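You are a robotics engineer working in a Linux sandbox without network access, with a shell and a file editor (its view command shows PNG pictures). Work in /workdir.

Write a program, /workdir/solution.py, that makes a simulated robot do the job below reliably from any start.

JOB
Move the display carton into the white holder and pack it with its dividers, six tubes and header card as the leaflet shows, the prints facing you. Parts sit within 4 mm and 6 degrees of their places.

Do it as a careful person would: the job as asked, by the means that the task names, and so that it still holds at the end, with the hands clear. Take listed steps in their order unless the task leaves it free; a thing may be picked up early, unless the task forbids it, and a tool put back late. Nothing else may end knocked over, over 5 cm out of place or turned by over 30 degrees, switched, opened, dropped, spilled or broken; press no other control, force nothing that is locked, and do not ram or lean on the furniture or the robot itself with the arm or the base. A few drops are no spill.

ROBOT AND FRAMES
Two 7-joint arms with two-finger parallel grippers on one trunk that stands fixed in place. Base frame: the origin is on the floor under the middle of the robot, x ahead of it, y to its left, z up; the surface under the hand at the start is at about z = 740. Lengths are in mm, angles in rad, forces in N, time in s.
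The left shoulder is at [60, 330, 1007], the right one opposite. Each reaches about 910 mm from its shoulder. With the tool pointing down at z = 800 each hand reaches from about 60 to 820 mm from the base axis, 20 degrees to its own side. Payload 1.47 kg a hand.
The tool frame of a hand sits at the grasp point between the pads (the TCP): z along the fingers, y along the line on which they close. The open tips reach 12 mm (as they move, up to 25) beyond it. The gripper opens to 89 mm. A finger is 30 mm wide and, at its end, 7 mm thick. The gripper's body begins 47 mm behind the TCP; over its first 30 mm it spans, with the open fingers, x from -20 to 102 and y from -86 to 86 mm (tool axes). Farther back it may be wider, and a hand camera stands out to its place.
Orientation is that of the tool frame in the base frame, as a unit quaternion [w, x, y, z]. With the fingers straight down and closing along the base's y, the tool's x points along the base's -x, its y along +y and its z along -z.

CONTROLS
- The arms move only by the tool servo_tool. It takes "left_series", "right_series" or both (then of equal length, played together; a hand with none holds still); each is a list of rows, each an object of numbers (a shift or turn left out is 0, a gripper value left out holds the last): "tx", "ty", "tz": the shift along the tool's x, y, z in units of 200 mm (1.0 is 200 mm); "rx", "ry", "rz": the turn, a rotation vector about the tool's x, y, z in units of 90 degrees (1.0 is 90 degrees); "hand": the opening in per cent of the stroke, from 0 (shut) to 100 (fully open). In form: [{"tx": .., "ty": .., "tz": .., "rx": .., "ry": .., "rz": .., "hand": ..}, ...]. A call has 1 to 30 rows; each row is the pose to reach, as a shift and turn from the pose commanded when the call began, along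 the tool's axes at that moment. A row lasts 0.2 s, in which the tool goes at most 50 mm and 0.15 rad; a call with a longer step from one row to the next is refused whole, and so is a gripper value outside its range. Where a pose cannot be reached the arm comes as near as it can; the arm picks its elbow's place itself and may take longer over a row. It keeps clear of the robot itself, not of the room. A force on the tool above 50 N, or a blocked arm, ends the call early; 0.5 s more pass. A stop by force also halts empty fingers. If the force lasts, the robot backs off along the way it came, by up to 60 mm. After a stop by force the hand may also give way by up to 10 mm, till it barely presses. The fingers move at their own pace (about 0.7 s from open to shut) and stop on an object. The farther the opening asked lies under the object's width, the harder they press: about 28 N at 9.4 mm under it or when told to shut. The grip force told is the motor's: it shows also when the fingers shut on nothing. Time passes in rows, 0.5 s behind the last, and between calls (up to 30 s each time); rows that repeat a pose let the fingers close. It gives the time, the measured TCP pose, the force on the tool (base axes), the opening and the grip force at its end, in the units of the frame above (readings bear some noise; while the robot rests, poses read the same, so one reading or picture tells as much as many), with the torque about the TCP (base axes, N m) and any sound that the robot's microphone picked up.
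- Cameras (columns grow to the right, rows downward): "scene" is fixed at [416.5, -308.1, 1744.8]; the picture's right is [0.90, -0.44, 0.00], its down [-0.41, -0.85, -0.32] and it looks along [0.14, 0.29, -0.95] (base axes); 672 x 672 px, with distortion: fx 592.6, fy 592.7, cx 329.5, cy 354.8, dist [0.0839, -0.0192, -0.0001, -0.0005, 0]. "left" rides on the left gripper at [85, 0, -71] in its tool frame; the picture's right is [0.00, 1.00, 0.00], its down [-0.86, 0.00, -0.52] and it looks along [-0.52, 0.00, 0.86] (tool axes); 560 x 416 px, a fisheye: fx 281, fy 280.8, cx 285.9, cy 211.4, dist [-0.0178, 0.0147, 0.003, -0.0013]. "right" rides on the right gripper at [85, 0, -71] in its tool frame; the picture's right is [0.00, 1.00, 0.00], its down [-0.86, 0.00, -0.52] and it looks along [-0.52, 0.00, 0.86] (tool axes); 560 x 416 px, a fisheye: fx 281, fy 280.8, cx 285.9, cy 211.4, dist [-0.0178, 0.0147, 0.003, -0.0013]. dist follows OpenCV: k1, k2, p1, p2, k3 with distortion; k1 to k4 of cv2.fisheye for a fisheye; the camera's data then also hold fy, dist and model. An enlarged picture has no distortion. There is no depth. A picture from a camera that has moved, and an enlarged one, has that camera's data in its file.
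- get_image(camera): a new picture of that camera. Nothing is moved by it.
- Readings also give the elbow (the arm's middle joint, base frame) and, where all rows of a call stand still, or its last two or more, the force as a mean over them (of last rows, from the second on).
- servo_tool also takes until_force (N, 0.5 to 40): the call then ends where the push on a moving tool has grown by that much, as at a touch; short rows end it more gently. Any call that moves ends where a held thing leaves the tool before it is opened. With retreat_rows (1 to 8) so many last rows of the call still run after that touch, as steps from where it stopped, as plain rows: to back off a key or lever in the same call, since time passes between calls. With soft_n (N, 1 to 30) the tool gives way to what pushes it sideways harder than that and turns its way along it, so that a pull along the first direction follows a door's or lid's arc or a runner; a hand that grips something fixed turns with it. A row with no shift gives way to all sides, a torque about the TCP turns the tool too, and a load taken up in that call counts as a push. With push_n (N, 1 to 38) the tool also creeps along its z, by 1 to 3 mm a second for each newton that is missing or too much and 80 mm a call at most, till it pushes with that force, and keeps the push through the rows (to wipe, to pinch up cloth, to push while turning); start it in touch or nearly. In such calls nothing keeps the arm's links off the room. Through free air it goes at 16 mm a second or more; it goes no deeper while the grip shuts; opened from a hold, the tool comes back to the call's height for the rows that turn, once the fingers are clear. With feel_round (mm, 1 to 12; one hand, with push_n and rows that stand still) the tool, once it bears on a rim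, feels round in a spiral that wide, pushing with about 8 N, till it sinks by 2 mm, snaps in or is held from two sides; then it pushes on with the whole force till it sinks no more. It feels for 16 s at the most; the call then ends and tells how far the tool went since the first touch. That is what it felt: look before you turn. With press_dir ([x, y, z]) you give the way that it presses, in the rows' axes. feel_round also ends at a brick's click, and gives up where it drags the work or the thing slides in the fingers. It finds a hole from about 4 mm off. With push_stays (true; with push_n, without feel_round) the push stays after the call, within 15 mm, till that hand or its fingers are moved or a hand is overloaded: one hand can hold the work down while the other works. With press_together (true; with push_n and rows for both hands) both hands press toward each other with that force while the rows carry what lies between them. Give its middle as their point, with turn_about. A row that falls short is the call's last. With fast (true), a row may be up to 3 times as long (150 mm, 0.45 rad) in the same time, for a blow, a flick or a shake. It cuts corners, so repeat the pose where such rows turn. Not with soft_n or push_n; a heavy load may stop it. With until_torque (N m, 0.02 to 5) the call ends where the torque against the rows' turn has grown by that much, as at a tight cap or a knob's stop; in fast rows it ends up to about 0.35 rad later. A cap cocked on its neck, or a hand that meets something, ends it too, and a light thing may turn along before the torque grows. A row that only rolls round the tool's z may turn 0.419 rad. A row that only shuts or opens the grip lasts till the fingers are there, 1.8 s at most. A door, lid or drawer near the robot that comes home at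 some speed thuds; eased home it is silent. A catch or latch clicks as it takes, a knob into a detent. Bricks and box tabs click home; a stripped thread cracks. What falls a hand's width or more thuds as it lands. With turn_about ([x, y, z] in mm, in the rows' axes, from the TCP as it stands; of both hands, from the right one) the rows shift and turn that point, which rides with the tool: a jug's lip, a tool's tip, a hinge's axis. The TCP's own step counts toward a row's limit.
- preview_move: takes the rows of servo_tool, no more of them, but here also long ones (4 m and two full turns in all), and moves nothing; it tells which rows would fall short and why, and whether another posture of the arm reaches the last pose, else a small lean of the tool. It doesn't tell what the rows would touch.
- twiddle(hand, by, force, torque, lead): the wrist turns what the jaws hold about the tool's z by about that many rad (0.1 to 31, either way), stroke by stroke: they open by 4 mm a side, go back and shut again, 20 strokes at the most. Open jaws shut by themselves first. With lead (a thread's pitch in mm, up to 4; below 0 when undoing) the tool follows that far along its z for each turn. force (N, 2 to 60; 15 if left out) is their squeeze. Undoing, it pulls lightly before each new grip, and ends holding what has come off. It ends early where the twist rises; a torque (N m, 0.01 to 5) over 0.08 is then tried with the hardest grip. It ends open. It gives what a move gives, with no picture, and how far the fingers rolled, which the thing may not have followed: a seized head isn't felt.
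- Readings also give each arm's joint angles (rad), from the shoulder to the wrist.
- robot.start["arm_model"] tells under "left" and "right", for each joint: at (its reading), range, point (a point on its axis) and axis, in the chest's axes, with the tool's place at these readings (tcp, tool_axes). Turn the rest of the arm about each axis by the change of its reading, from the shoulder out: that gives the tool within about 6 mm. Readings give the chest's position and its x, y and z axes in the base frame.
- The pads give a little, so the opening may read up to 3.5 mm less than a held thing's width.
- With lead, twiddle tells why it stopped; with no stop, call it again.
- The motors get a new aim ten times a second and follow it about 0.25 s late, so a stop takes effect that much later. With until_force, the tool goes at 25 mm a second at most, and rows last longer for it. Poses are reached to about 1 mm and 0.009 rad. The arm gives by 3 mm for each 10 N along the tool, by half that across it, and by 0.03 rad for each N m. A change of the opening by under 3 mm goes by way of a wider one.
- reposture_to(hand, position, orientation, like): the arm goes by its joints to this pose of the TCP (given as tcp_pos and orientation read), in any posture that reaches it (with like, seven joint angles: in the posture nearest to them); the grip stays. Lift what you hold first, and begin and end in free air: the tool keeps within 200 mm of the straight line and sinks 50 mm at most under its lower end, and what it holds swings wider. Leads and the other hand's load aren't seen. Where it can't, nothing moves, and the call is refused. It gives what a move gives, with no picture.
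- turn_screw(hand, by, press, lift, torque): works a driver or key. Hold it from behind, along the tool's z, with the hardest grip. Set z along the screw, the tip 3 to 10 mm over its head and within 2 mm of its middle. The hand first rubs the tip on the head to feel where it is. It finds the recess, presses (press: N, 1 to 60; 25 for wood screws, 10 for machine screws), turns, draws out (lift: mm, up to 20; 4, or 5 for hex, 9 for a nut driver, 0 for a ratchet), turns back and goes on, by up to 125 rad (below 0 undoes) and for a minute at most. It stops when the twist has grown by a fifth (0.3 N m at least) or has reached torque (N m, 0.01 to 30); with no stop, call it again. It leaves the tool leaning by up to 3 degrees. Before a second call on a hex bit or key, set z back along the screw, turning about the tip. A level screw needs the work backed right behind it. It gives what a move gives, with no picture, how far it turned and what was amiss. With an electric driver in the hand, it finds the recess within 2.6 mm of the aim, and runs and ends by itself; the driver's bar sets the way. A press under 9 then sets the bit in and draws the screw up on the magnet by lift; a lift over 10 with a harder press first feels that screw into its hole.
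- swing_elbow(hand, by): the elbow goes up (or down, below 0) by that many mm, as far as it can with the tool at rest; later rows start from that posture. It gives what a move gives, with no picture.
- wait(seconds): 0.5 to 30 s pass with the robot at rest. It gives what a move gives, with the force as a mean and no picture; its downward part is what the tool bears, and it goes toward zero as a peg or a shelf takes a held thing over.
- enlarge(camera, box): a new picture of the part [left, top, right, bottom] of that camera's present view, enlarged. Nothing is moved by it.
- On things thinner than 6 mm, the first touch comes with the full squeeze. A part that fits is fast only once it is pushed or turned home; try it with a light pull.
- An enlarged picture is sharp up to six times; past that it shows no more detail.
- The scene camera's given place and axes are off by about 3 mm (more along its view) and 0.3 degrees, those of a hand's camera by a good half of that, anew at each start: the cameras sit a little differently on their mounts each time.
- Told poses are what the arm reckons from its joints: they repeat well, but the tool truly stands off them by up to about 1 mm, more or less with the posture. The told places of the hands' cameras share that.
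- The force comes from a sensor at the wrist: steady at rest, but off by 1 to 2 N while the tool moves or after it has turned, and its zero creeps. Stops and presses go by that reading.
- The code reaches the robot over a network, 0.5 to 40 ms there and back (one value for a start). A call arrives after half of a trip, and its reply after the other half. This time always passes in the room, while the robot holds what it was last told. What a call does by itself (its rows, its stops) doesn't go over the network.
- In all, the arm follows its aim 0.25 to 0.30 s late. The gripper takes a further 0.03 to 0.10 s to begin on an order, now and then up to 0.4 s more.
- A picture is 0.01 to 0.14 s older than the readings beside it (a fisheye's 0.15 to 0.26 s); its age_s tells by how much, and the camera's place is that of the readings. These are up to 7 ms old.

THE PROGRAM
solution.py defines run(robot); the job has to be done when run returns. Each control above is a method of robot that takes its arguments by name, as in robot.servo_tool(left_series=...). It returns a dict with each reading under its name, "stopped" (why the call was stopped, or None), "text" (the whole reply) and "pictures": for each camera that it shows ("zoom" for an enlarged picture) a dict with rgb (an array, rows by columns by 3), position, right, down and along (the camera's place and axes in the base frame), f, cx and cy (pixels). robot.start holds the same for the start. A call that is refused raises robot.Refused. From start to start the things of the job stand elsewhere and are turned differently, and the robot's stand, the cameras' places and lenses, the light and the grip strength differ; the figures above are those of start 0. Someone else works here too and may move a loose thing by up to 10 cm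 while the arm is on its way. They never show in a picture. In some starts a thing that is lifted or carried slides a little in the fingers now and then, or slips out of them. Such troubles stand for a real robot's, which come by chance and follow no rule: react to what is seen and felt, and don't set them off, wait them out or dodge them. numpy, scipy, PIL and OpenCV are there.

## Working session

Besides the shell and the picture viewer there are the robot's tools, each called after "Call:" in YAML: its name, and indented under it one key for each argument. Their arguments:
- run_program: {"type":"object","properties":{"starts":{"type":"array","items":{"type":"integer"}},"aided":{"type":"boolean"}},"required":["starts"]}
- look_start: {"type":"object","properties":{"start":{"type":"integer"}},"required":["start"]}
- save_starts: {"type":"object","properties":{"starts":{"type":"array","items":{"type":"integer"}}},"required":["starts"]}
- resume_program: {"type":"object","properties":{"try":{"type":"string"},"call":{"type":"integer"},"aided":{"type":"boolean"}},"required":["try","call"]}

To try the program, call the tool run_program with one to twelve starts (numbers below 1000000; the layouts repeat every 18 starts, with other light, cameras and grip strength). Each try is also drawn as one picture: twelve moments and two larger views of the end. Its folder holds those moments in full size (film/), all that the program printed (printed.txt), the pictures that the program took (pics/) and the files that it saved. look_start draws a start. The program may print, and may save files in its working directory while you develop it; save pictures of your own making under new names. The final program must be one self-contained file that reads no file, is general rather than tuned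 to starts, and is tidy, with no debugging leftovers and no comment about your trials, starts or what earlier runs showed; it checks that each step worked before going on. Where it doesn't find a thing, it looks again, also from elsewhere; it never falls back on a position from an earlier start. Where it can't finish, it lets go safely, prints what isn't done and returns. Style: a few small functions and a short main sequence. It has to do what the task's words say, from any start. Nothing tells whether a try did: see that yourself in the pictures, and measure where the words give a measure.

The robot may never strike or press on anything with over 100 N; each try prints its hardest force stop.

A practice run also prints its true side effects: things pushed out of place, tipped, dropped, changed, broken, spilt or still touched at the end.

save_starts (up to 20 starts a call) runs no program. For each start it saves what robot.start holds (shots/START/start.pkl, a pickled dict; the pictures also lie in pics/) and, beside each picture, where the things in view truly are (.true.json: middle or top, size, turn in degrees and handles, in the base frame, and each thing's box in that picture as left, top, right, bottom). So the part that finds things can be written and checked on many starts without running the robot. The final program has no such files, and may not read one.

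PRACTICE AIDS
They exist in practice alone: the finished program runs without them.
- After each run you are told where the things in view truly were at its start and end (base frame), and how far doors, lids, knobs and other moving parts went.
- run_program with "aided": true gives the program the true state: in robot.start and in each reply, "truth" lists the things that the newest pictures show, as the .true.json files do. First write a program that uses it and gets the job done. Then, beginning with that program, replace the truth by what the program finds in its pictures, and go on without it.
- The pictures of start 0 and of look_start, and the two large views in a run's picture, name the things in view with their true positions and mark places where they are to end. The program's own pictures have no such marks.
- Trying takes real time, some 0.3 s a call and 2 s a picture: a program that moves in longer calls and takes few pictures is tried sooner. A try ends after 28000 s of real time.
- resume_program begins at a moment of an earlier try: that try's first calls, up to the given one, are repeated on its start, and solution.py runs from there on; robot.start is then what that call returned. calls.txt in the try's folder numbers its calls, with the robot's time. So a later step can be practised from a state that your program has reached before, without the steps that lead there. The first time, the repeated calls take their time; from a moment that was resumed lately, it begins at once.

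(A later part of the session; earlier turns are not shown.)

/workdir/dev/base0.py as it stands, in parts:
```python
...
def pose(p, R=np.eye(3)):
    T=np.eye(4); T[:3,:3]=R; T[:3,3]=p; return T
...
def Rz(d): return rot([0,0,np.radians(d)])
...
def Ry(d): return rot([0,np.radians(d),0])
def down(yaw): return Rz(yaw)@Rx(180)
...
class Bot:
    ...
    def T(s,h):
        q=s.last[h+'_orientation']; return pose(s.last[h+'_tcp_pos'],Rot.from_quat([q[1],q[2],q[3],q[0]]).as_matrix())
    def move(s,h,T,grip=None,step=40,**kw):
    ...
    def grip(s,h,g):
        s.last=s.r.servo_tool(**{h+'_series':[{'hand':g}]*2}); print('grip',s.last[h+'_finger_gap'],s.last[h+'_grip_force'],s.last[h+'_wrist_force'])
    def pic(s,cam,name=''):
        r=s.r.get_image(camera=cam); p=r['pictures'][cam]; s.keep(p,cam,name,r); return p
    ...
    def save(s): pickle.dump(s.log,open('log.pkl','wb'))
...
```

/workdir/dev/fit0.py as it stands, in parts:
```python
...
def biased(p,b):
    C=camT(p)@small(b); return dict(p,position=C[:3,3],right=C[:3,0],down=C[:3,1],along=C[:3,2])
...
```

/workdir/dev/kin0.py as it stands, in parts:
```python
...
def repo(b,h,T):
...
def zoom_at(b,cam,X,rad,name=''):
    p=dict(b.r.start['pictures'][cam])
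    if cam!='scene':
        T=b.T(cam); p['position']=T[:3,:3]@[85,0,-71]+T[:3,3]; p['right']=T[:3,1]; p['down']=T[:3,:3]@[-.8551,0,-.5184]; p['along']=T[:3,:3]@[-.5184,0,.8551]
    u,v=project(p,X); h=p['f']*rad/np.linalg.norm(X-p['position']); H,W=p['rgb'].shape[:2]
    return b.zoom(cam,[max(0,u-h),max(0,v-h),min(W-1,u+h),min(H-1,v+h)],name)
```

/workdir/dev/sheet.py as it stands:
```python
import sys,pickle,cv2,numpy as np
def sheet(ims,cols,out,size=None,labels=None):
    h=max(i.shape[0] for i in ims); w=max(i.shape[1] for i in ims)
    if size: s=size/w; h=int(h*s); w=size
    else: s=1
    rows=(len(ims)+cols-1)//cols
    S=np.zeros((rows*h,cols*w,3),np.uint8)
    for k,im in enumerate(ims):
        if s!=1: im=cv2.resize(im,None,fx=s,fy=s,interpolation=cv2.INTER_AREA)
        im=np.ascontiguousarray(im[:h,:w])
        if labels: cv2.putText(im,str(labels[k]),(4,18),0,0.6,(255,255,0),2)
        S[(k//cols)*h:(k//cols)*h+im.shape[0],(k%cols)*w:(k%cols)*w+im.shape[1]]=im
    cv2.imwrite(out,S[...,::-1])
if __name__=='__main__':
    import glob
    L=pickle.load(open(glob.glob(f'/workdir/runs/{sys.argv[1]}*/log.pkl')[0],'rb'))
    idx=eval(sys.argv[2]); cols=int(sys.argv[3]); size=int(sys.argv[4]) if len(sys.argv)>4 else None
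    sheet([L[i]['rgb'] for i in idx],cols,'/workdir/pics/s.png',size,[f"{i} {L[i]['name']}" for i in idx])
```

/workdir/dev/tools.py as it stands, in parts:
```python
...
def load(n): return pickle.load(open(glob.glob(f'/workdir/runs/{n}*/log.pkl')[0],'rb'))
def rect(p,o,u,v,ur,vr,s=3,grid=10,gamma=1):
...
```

View /workdir/pics/s.png

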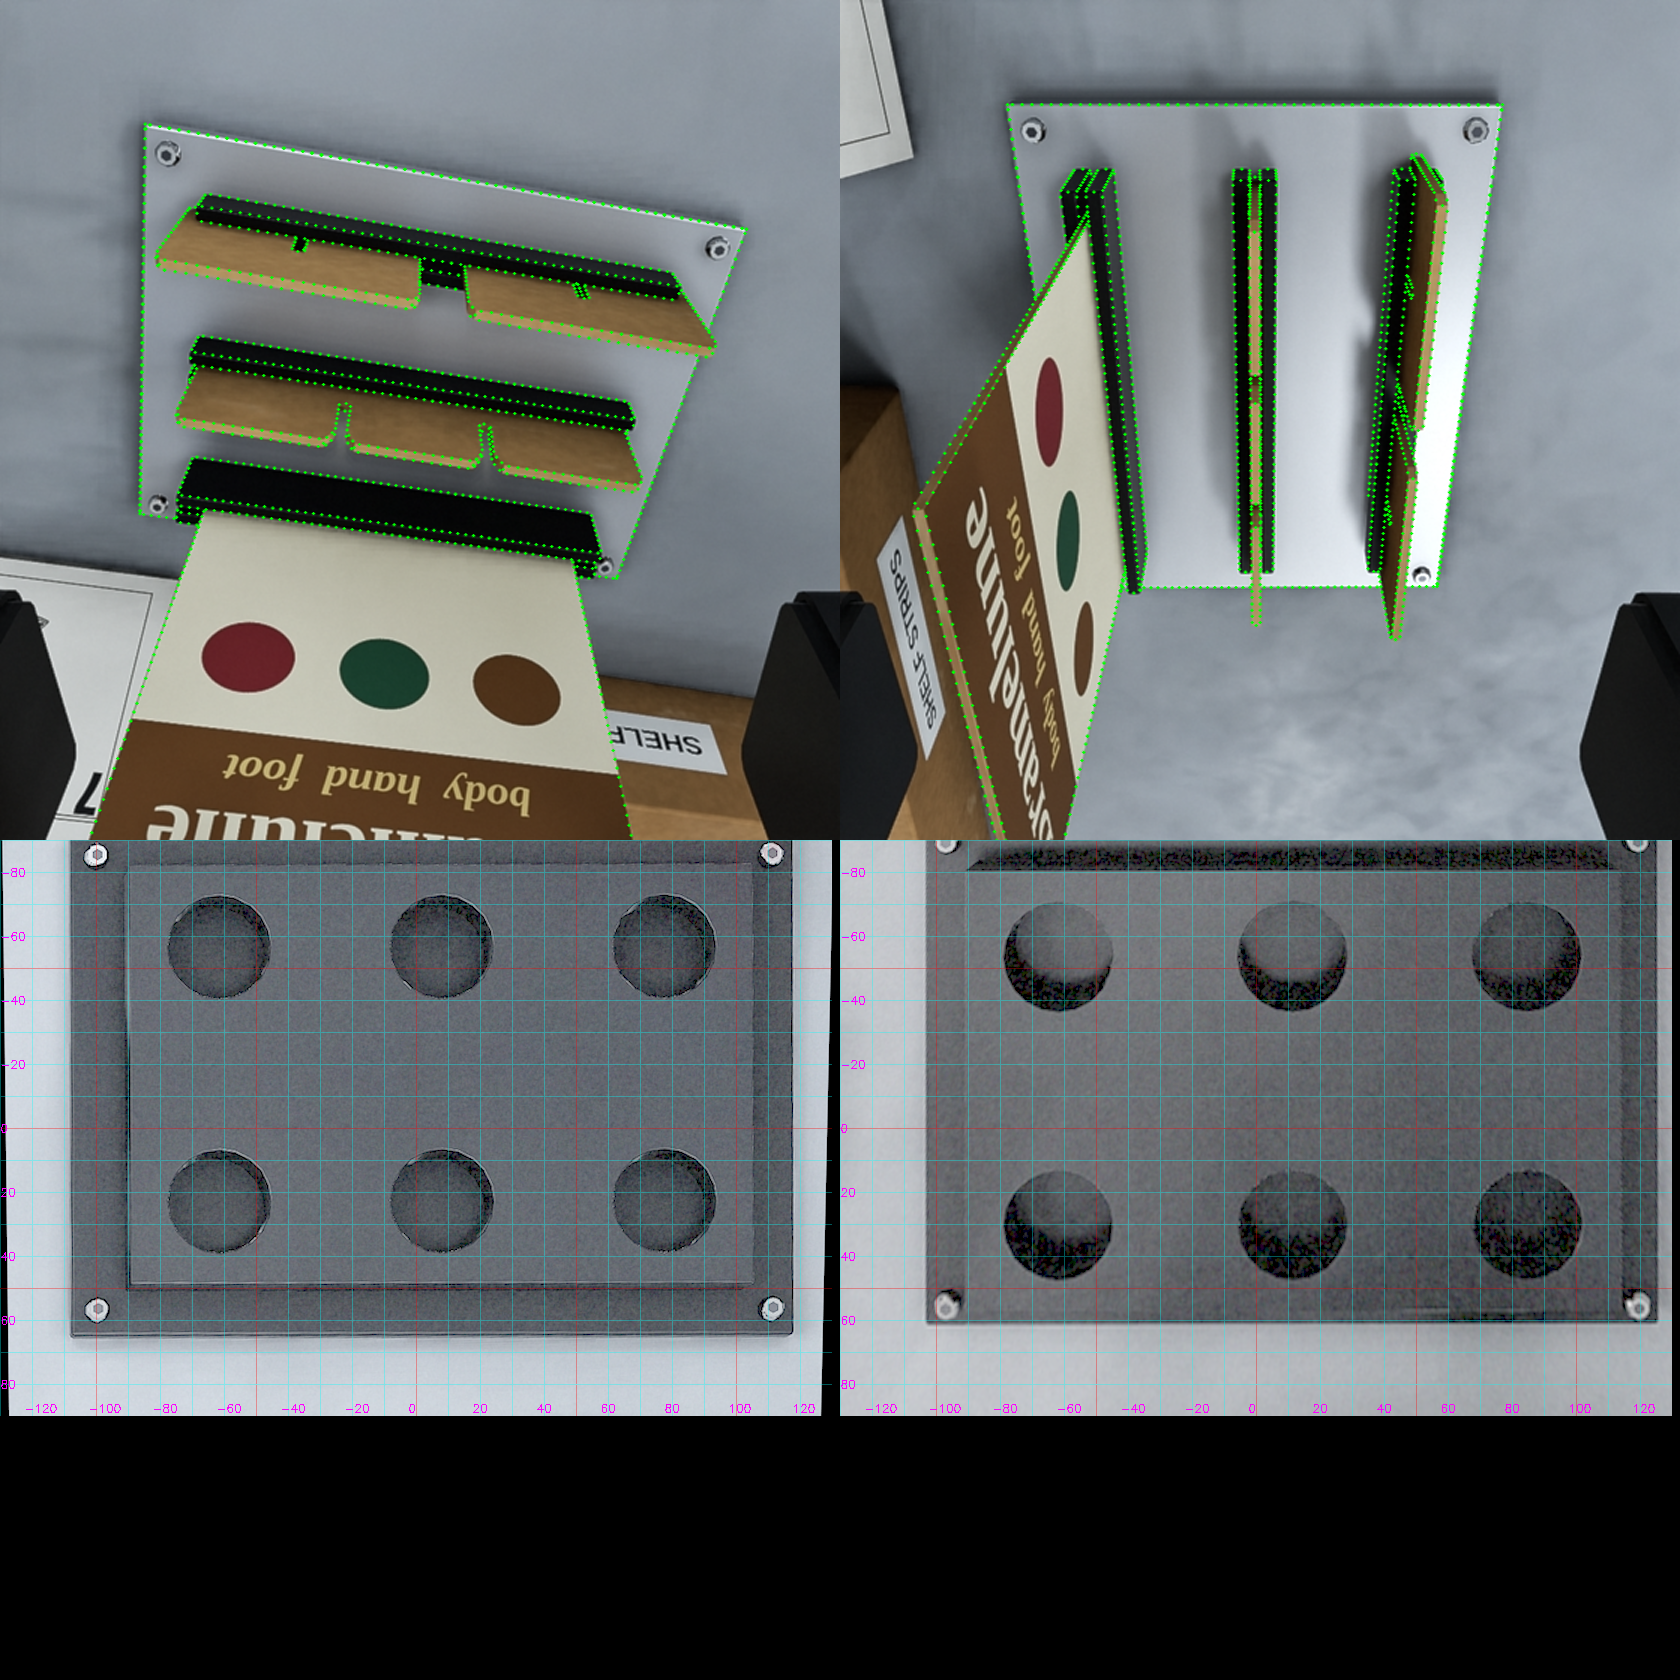

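```bash
cd /workdir/dev; cat > g5.py <<'EOF'
exec(open('tools.py').read()); exec(open('fit0.py').read())
L=load('004'); M=load('003'); qh=pickle.load(open('qh.pkl','rb')); ims=[]
for p,X,yaw in ((L[22],(424,-175,740),19),(L[25],(443,-88,740),70),(L[27],(475,-334,740),77),(M[1],(760,-37,740),178+90),(M[1],(745,-116,740),167+90)):
    p=biased(p,qh['right']); R=Rz(yaw)
    print(p['position']-X)
    ims.append(rect(p,X,R[:,0],[0,0,-1],(-30,30),(-128,18),6,grid=5))
sheet(ims,5,'../pics/s.png')
EOF
python3 g5.py
```

```text
[-69.55 192.69 221.11]
[191.25 -70.58 222.13]
[191.25 -70.47 221.33]
[-317.5    16.11  263.37]
[-302.5    95.11  263.37]
```

View /workdir/pics/s.png

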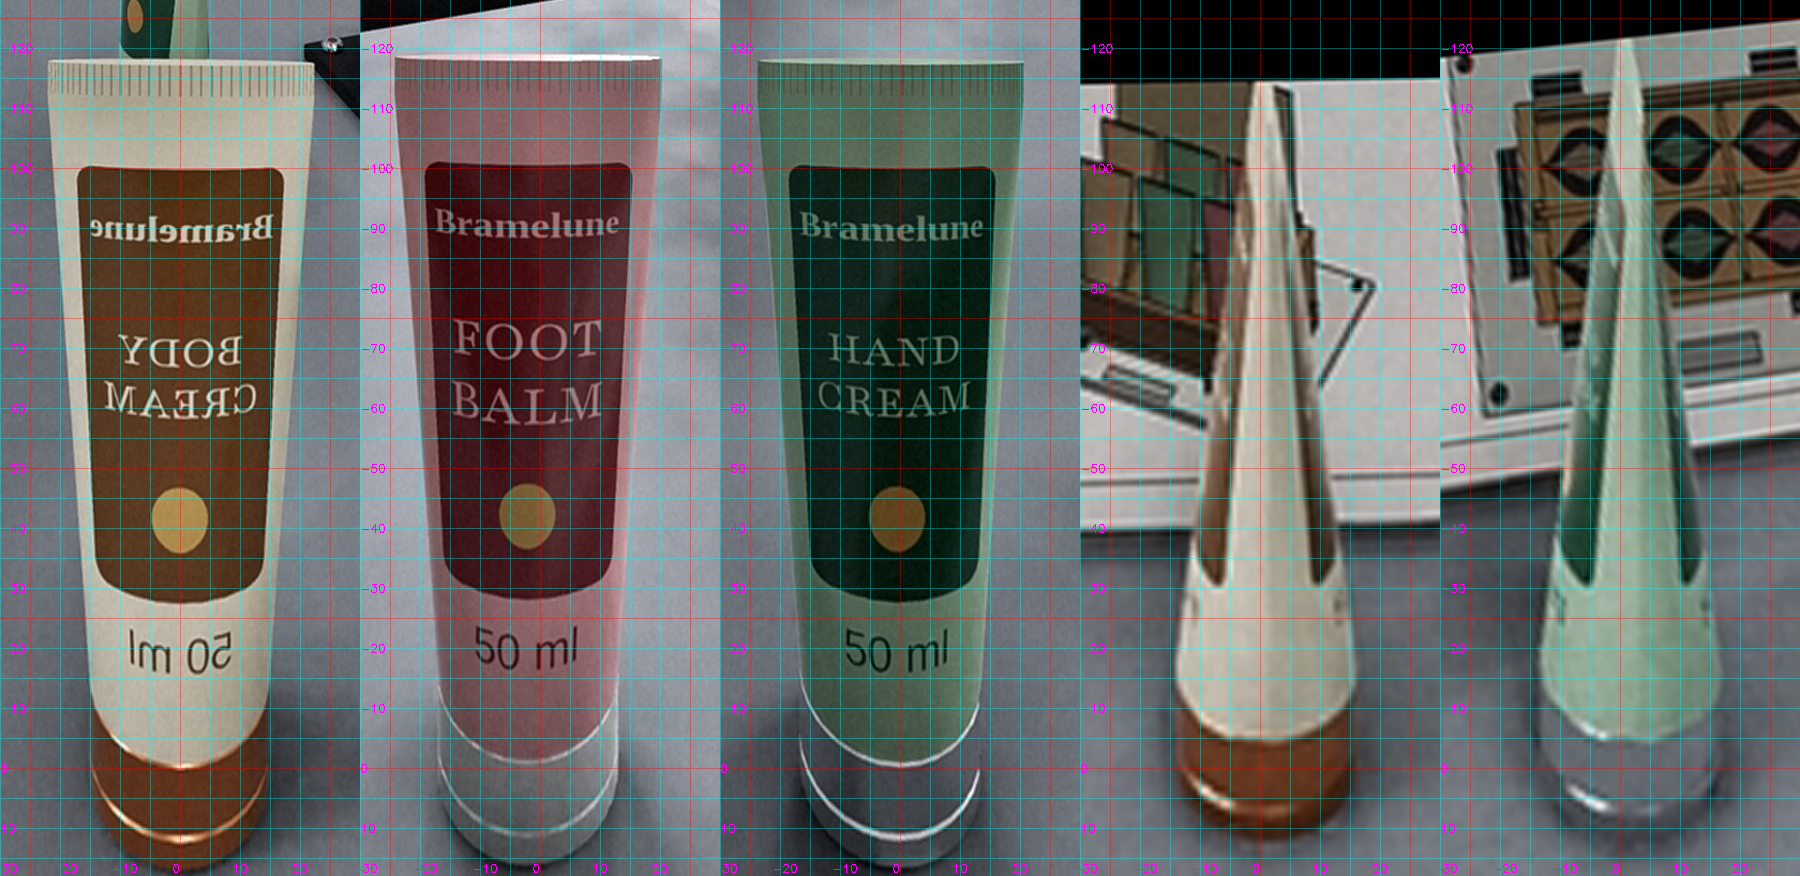

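```bash
cd /workdir/dev; grep -o '{"name": "leaflet[^}]*}' ../shots/*/pics/*.true.json | head -3; grep -o '{"name": "taped[^}]*}' ../shots/*/pics/*.true.json | head -3
cat > ex4.py <<'EOF'
def run(robot):
    b=Bot(robot)
    def up(T,d): return pose(T[:3,3]+[0,0,d],T[:3,:3])
    def tr(h,name,key):
        b.pic(h,name); p=zoom_at(b,h,b.T(h)[:3,3]+40*b.T(h)[:3,2],95,name)
        for t in b.log[-2]['truth']:
            if key in t['name'] and np.linalg.norm(np.array(t['centre'])-b.T(h)[:3,3])<140: print('   TRUTH',name,t['name'],t['centre'],t['yaw'],t['tilt'])
    def tool(tip,R): return pose(np.array(tip,float)-24*R[:,2],R)
    def transfer(h,name,A,B,g0,g1,lift,pre,key,force=12):
        print('==',name)
        b.move(h,pose([*b.T(h)[:2,3],1060],b.T(h)[:3,:3]),g0)
        repo(b,h,up(A,1060-A[2,3])); b.move(h,up(A,60)); b.move(h,up(A,30)); tr(h,name+' pre',key)
        b.move(h,A,step=10,until_force=6)
        b.grip(h,0)
        b.move(h,up(A,10),step=5); b.move(h,up(A,30),step=10); b.move(h,up(A,lift)); tr(h,name+' held',key)
        repo(b,h,up(B,A[2,3]+lift-B[2,3])); b.move(h,up(B,pre+20)); b.move(h,up(B,pre)); tr(h,name+' over',key)
        b.move(h,up(B,-3),step=10,until_force=force); print(b.last['text'][:300].split('time_s')[0], b.T(h)[:3,3]-B[:3,3])
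        b.grip(h,g1)
        b.move(h,up(B,40),step=15); b.move(h,up(B,110)); tr(h,name+' done',key)
    try:
        repo(b,'right',pose([350,-450,1050],down(120)))
        C=pose([365,105,740],Rz(119)); H=pose([606,0,746]); G=tool([42.4,0,38],down(-90))
        transfer('left','carton',C@G,H@G,40,30,190,30,'carton')
        G=tool([0,0,34],down(-90)); A=pose([700,270,746])@tool([0,0,34],Ry(-6)@down(-90))
        transfer('left','long',A,H@pose([-2,0,3])@G,11,14,200,60,'long')
        G=tool([0,0,32],down(-90))
        transfer('left','short1',pose([648,224,746])@G,H@pose([-2,-24.5,3],Rz(90))@G,16,14,200,60,'short')
        transfer('left','short2',pose([648,316,746])@G,H@pose([-2,24.5,3],Rz(90))@G,16,14,200,60,'short')
        repo(b,'left',pose([350,450,1050],down(-120)))
        for X,yaw,cell,d in (((424,-175),19,(18.5,49),28),((475,-334),77,(18.5,0),36),((443,-88),70,(-22.5,0),20)):
            G=tool([0,0,118-d],down(0))
            transfer('right','tube',pose([*X,740],Rz(yaw))@G,H@pose([*cell,3],Rz(90))@G,40,28,160,65,'tube',5)
        repo(b,'right',pose([350,-450,1050],down(120)))
        G=tool([0,0,152],down(-90)@Ry(0))
        A=pose([752,270,746],Ry(1.1))@tool([0,0,152],Ry(-4)@down(-90))
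        transfer('left','header',A,H@pose([43,0,3])@G,20,14,160,75,'header')
        repo(b,'left',pose([350,450,1050],down(-120)))
        zoom_at(b,'scene',np.array([606,0,800.]),130,'end')
    finally:
        b.save()
EOF
sed -i "s/repo(b,h,up(A,1060-A\[2,3\]))/repo(b,h,up(A,min(1010-A[2,3],210)) if name!='header' else up(A,70))/" ex4.py
cat base0.py kin0.py ex4.py > ../solution.py
```

```text
../shots/18/pics/000_left.true.json:{"name": "leaflet", "centre": [918.0, -173.0, 873.0], "size": [420.0, 193.0, 265.0], "yaw": -93.0, "tilt": 0, "foot_top_z": [740.0, 1005.0], "box": [49, 289, 236, 402]}
../shots/18/pics/000_right.true.json:{"name": "leaflet", "centre": [918.0, -173.0, 873.0], "size": [420.0, 193.0, 265.0], "yaw": -93.0, "tilt": 0, "foot_top_z": [740.0, 1005.0], "box": [232, 271, 485, 397]}
../shots/18/pics/000_scene.true.json:{"name": "leaflet", "centre": [918.0, -173.0, 873.0], "size": [420.0, 193.0, 265.0], "yaw": -93.0, "tilt": 0, "foot_top_z": [740.0, 1005.0], "box": [309, -8, 680, 223]}
../shots/35/pics/000_left.true.json:{"name": "taped parcel", "centre": [925.0, 330.0, 775.0], "size": [320.0, 170.0, 70.0], "yaw": -92.0, "tilt": 0, "foot_top_z": [740.0, 810.0], "box": [252, 291, 408, 375]}
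../shots/35/pics/000_right.true.json:{"name": "taped parcel", "centre": [925.0, 330.0, 775.0], "size": [320.0, 170.0, 70.0], "yaw": -92.0, "tilt": 0, "foot_top_z": [740.0, 810.0], "box": [434, 276, 539, 348]}
../shots/35/pics/000_scene.true.json:{"name": "taped parcel", "centre": [925.0, 330.0, 775.0], "size": [320.0, 170.0, 70.0], "yaw": -92.0, "tilt": 0, "foot_top_z": [740.0, 810.0], "box": [-29, 131, 146, 245]}
```

Call:
run_program:
  starts: [9]
  aided: true

```text
start 9: the program ran to its end; ended at 208 s after 197 calls; force stops 0; side effects: none; picture: runs/007_start9/film.png
truly, at the start (base frame, mm): display carton middle [365.0, 105.0, 773.0], turned 29.0 degrees; long divider middle [700.0, 270.0, 770.0], turned -90.0 degrees; short divider middle [648.0, 316.0, 770.0], turned -90.0 degrees; short divider middle [648.0, 224.0, 770.0], turned -90.0 degrees; display tube middle [760.0, -37.0, 799.0], turned 178.0 degrees; display tube middle [424.0, -175.0, 799.0], turned 19.0 degrees; display tube middle [745.0, -116.0, 799.0], turned 167.0 degrees; display tube middle [475.0, -334.0, 799.0], turned 77.0 degrees; display tube middle [724.0, -381.0, 799.0], turned 32.0 degrees; display tube middle [443.0, -88.0, 799.0], turned 70.0 degrees; header card middle [753.0, 270.0, 831.0], turned -90.0 degrees
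truly, at the end (base frame, mm): display carton middle [607.0, -1.0, 779.0], turned -90.0 degrees; long divider middle [605.0, -1.0, 773.0], turned -90.0 degrees; short divider middle [605.0, 23.0, 773.0], turned 0.0 degrees; short divider middle [605.0, -25.0, 773.0], turned 0.0 degrees; display tube middle [760.0, -37.0, 799.0], turned 178.0 degrees; display tube middle [624.0, 48.0, 808.0], turned 90.0 degrees; display tube middle [745.0, -116.0, 799.0], turned 167.0 degrees; display tube middle [625.0, 0.0, 808.0], turned 90.0 degrees; display tube middle [724.0, -381.0, 799.0], turned 32.0 degrees; display tube middle [583.0, 0.0, 808.0], turned 90.0 degrees; header card middle [650.0, 0.0, 834.0], turned -90.0 degrees
 -0.1] 0.2 None [0.541, 0.524, 0.03, 1.29, -0.019, 1.328, -0.995] [-0.1, 0.3, -0.5] 24.8
repo right [ 350. -450. 1050.] err [ 0.1  0.9 -0.2] 0.36 None [-0.424, -0.567, 0.021, 2.32, 0.016, 1.391, -2.499] [-0.39 -0.57  0.    2.32  0.    1.39 -2.49] 2.6
== header
move left [ 350.   449.9 1060. ] err [-0.2 -0.3 -0.1] 0.16 None [-0.339, -0.569, -0.042, 2.292, -0.021, 1.417, -2.463] [0.4, -1.0, 1.5] 17.9
repo left [753.7 270.  991.9] err [ 0.1 -0.3 -0.9] 0.25 None [-0.002, 1.037, 0.4, 0.424, -0.349, 1.658, -1.41] None 2.9
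move left [753.7 270.  981.9] err [-0.2 -0.3  1.4] 0.32 None [-0.051, 0.981, 0.469, 0.569, -0.401, 1.592, -1.375] [0.1, -0.2, 1.2] 17.9
move left [753.7 270.  951.9] err [-0.   0.1  1.2] 0.24 None [-0.117, 0.918, 0.487, 0.789, -0.389, 1.447, -1.347] [0.1, -0.7, 1.6] 17.9
   TRUTH header pre header card [753.0, 270.0, 831.0] -90.0 1
move left [753.7 270.  921.9] err [ 0.1  0.  -1.8] 0.16 None [-0.145, 0.909, 0.485, 0.906, -0.391, 1.349, -1.332] [-0.1, -0.3, 0.6] 17.9
grip 2.3 25.0 [-2.6, 0.2, 1.0]
move left [753.7 270.  931.9] err [-0.4 -0.6 -2.1] 0.5 None [-0.126, 0.923, 0.48, 0.846, -0.391, 1.4, -1.337] [-3.0, -0.1, -0.9] 2.9
move left [753.7 270.  951.9] err [0.5 2.  2.2] 1.16 None [-0.122, 0.901, 0.482, 0.819, -0.387, 1.419, -1.344] [0.1, -0.3, 0.3] 2.0
move left [ 753.7  270.  1081.9] err [  1.2  -4.8 -82.8] 0.84 None [-0.023, 1.009, 0.449, 0.464, -0.387, 1.641, -1.398] [0.3, -0.4, -0.4] 2.0
   TRUTH header held header card [760.0, 270.0, 910.0] -90.0 4
refused [ 649.    0. 1082.] None it found no way there; nothing moved
move left [ 649.    0. 1020.] err [ 0.4 -3.1 -0.7] 0.42 None [0.456, 1.0, 0.274, 0.38, -0.229, 1.768, -1.014] [0.4, -0.3, -0.4] 2.0
move left [ 649.    0. 1000.] err [ 0.6 -2.8 19.5] 0.48 None [0.454, 0.998, 0.274, 0.38, -0.23, 1.766, -1.014] [0.3, -0.3, 0.0] 2.0
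   TRUTH header over header card [647.0, 0.0, 930.0] -90.0 1
move left [649.   0. 922.] err [-0.1  0.2  1. ] 0.14 None [0.358, 0.824, 0.291, 0.988, -0.22, 1.354, -0.967] [-0.1, -0.2, 1.5] 2.0
 [ 0.2 -0.1 -2. ]
grip 12.0 0.0 [0.0, -0.1, -0.1]
move left [649.   0. 965.] err [0.2 0.1 0.2] 0.27 None [0.377, 0.838, 0.29, 0.843, -0.218, 1.484, -0.979] [-0.3, -0.1, 0.2] 12.0
move left [ 649.    0. 1035.] err [  0.9  -0.6 -24.4] 0.3 None [0.459, 0.998, 0.234, 0.405, -0.197, 1.749, -1.018] [-0.2, -0.3, 0.0] 12.0
repo left [ 350.  450. 1050.] err [-0.  -0.8  0. ] 0.2 None [-0.347, -0.569, -0.035, 2.321, -0.021, 1.389, -2.464] [-0.39 -0.57  0.    2.32 -0.    1.39 -2.49] 3.0
```

```bash
cd /workdir/dev; sed -E 's/None \[[^]]*\] /- /' ../runs/007_start9/printed.txt | grep -v '^repo' | awk '/== tube/{n++} n<2' | cut -c1-130 | grep -v "1060. \]" | head -120; python3 sheet.py 007 "[2,3,4,5,10,11,12,13,18,20,21,22,34,35,36,37,58,60,61,64]" 5 390
```

```text
== carton
move left [344.4 142.1 862. ] err [ 0.6 -0.4 -0.2] 0.31 - [-1.9, 2.0, -3.0] 35.6
move left [344.4 142.1 832. ] err [-0.4 -0.2  0.4] 0.36 - [-2.2, 1.9, -2.9] 35.6
   TRUTH carton pre display carton [365.0, 105.0, 773.0] 29.0 0
move left [344.4 142.1 802. ] err [-0.5  0.2  0. ] 0.5 - [0.2, 0.0, -0.2] 35.6
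grip 10.0 28.3 [0.0, 0.0, -0.1]
move left [344.4 142.1 812. ] err [ 0.6 -0.7 -0.1] 0.31 - [-0.2, -0.2, -0.5] 10.0
move left [344.4 142.1 832. ] err [-0.7  0.1  0.1] 0.5 - [-0.3, 0.0, -0.4] 9.6
move left [344.4 142.1 992. ] err [1.  0.5 0.1] 0.17 - [0.0, 0.3, -0.4] 9.6
   TRUTH carton held display carton [364.0, 105.0, 963.0] 29.0 0
move left [648.4   0.  858. ] err [-0.8  0.   0.9] 0.23 - [0.2, -0.8, 1.0] 9.6
move left [648.4   0.  838. ] err [ 0.4 -0.9 -2.1] 0.4 - [0.4, -0.6, 0.0] 9.6
   TRUTH carton over display carton [605.0, 0.0, 807.0] -90.0 0
move left [648.4   0.  805. ] err [-0.1  1.   3.2] 0.2 - [-0.4, 0.7, 3.0] 9.6
 [ 1.  -0.1  0.2]
grip 26.8 0.1 [0.3, 0.2, 0.0]
move left [648.4   0.  848. ] err [ 0.4 -0.2 -0.1] 0.32 - [0.0, 0.1, 0.0] 26.8
move left [648.4   0.  918. ] err [-1.1 -0.9  0.4] 0.3 - [0.3, 0.3, 0.6] 26.8
== long
move left [697.5 270.  863.9] err [ 0.4  0.1 -0.7] 0.27 - [0.2, 0.1, 0.0] 9.6
move left [697.5 270.  833.9] err [-0.7  1.3  1. ] 0.48 - [0.2, 0.2, 0.3] 9.6
   TRUTH long pre long divider [700.0, 270.0, 770.0] -90.0 0
move left [697.5 270.  803.9] err [ 1.1 -0.8 -0.3] 0.37 - [0.1, 0.2, -0.3] 9.6
grip 3.2 25.4 [-4.6, 0.4, 1.6]
move left [697.5 270.  813.9] err [-0.1 -2.1 -2.6] 0.27 - [-3.8, 0.2, -2.0] 3.2
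move left [697.5 270.  833.9] err [0.3 2.7 2.2] 0.59 - [-0.2, 0.0, -0.4] 2.9
move left [ 697.5  270.  1003.9] err [-0.4 -1.7 -0.5] 0.26 - [0.0, 0.1, -0.8] 2.9
   TRUTH long held long divider [700.0, 268.0, 970.0] -90.0 6
move left [604.   0. 887.] err [ 0.7 -0.3 -0.1] 0.4 - [0.1, -0.1, -0.5] 2.9
move left [604.   0. 867.] err [-0.5 -0.2  0.5] 0.2 - [0.3, 0.1, 0.1] 2.9
   TRUTH long over long divider [604.0, -2.0, 832.0] -90.0 1
move left [604.   0. 804.] err [-0.2  0.7  4.2] 0.16 - [-2.1, 0.1, 6.1] 2.9
 [ 0.7 -0.2  1.2]
grip 12.0 0.2 [-0.1, -0.2, 0.0]
move left [604.   0. 847.] err [ 0.5 -1.1 -4.9] 0.36 - [-0.1, -0.5, -0.1] 12.0
move left [604.   0. 917.] err [-0.4 -0.1 -0.2] 0.3 - [-0.2, -0.4, 0.1] 12.0
== short1
move left [ 6.039e+02 -4.000e-01  1.060e+03] err [-0.2  0.9 -0.1] 0.23 - [0.0, 0.0, -0.5] 14.0
move left [648. 224. 862.] err [-0.4 -0.1  1. ] 0.23 - [-0.2, -0.5, -0.3] 14.0
move left [648. 224. 832.] err [-0.6  0.8  0.3] 0.51 - [-0.5, 0.3, 0.0] 14.0
   TRUTH short1 pre short divider [648.0, 316.0, 770.0] -90.0 0
   TRUTH short1 pre short divider [648.0, 224.0, 770.0] -90.0 0
move left [648. 224. 802.] err [-0.3 -0.2 -0.6] 0.23 - [0.1, 0.1, 0.4] 14.0
grip 2.9 24.6 [0.0, 0.0, 0.2]
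move left [648. 224. 812.] err [ 0.6 -0.2 -0.4] 0.33 - [0.1, -0.3, 0.2] 2.9
move left [648. 224. 832.] err [ 0.1 -0.3  0.2] 0.18 - [-0.4, -0.2, -0.1] 2.9
move left [ 648.  224. 1002.] err [0.5 0.4 0. ] 0.41 - [-0.1, 0.0, 0.2] 2.9
   TRUTH short1 held short divider [648.0, 225.0, 971.0] -90.0 0
move left [604.  -24.5 885. ] err [ 0.  -0.6  1. ] 0.32 - [-0.7, 0.6, -0.3] 2.9
move left [604.  -24.5 865. ] err [ 0.4 -0.1  0.8] 0.26 - [-0.8, 0.5, -0.6] 2.9
   TRUTH short1 over short divider [603.0, -24.0, 834.0] 0.0 0
move left [604.  -24.5 802. ] err [-1.4 -0.5 20. ] 0.41 stopped in row 7 (left hand): the force on the tool changed by as much as 
 [ 1.3 -0.4 17. ]
grip 12.0 0.1 [-0.4, 0.7, 2.5]
move left [604.  -24.5 845. ] err [-0.7  0.1 -1.1] 0.32 - [-0.2, -0.1, 0.0] 12.0
move left [604.  -24.5 915. ] err [ 0.6 -0.6 -1.5] 0.34 - [-0.2, -0.2, 0.4] 12.0
== short2
move left [648. 316. 862.] err [0.4 1.1 1.1] 0.42 - [0.3, -1.0, 1.3] 14.0
move left [648. 316. 832.] err [ 0.1  0.1 -0.3] 0.42 - [0.9, -0.8, 1.4] 14.0
   TRUTH short2 pre short divider [648.0, 316.0, 770.0] -90.0 0
move left [648. 316. 802.] err [-0.3 -0.9 -1.1] 0.18 - [-0.2, 0.2, -0.4] 14.0
grip 2.9 24.8 [1.2, -0.1, 0.1]
move left [648. 316. 812.] err [-0.1 -0.5  0.1] 0.14 - [0.0, -0.2, -0.3] 2.9
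move left [648. 316. 832.] err [0.7 0.1 0.1] 0.3 - [0.1, -0.2, -0.7] 2.9
move left [ 648.  316. 1002.] err [-1.1  0.2 -0.1] 0.33 - [0.1, -0.2, -0.2] 2.9
   TRUTH short2 held short divider [648.0, 316.0, 971.0] -90.0 1
move left [604.   24.5 885. ] err [-0.1 -0.3  1. ] 0.4 - [-0.8, 0.0, -1.2] 2.9
move left [604.   24.5 865. ] err [ 0.6 -0.9 -0.7] 0.28 - [-0.4, 0.5, -1.1] 2.9
   TRUTH short2 over short divider [603.0, 24.0, 834.0] 0.0 0
   TRUTH short2 over short divider [604.0, -22.0, 773.0] 0.0 0
move left [604.   24.5 802. ] err [-1.4 -0.2 20. ] 0.26 stopped in row 7 (left hand): the force on the tool changed by as much as 
 [ 1.3 -0.2 17. ]
grip 12.0 0.1 [-0.2, 0.4, 2.5]
move left [604.   24.5 845. ] err [-0.5 -0.1 -2.1] 0.41 - [-0.1, -0.2, 0.2] 12.0
move left [604.   24.5 915. ] err [0.6 0.7 0.5] 0.28 - [-0.4, 0.1, 0.6] 12.0
== tube
move right [ 424. -175.  914.] err [-0.2 -0.5  0.3] 0.47 - [-0.6, 0.4, 0.7] 35.2
move right [ 424. -175.  884.] err [ 0.9  0.2 -0.7] 0.36 - [-0.5, -0.1, 0.3] 35.2
   TRUTH tube pre display tube [424.0, -175.0, 799.0] 19.0 0
   TRUTH tube pre display tube [443.0, -88.0, 799.0] 70.0 0
move right [ 424. -175.  854.] err [-0.4  0.2  0.3] 0.23 - [0.2, 0.1, 0.2] 35.2
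grip 10.0 27.2 [0.1, 0.5, -0.2]
move right [ 424. -175.  864.] err [ 0.  -0.6  0.3] 0.26 - [-0.5, 0.1, -0.6] 10.0
move right [ 424. -175.  884.] err [-0.3  0.3 -0.4] 0.36 - [-0.2, -0.1, -0.8] 10.0
move right [ 424. -175. 1014.] err [ 0.6 -0.2  0.2] 0.26 - [-0.1, -0.4, -0.8] 10.0
   TRUTH tube held display tube [423.0, -176.0, 959.0] 19.0 0
refused [ 624.   49. 1014.] None it found no way there; nothing moved
move right [624.5  49.  948. ] err [-0.4  0.2  0.3] 0.23 - [-0.1, -0.2, -0.8] 10.0
move right [624.5  49.  928. ] err [-0.3 -1.2  2.7] 0.51 - [-0.1, -0.1, 0.3] 10.0
   TRUTH tube over display tube [626.0, 49.0, 875.0] 90.0 1
move right [624.5  49.  860. ] err [0.3 0.2 3.3] 0.16 stopped in row 8 (right hand): the force on the tool changed by as much as w
 [-0.2 -0.3  0.3]
grip 24.8 0.1 [0.2, -0.3, 0.5]
move right [624.5  49.  903. ] err [-0.4  0.5 -0.4] 0.23 - [0.0, 0.3, -0.1] 24.8
move right [624.5  49.  973. ] err [0.7 0.1 0.7] 0.26 - [0.7, -0.1, 0.5] 24.8
```

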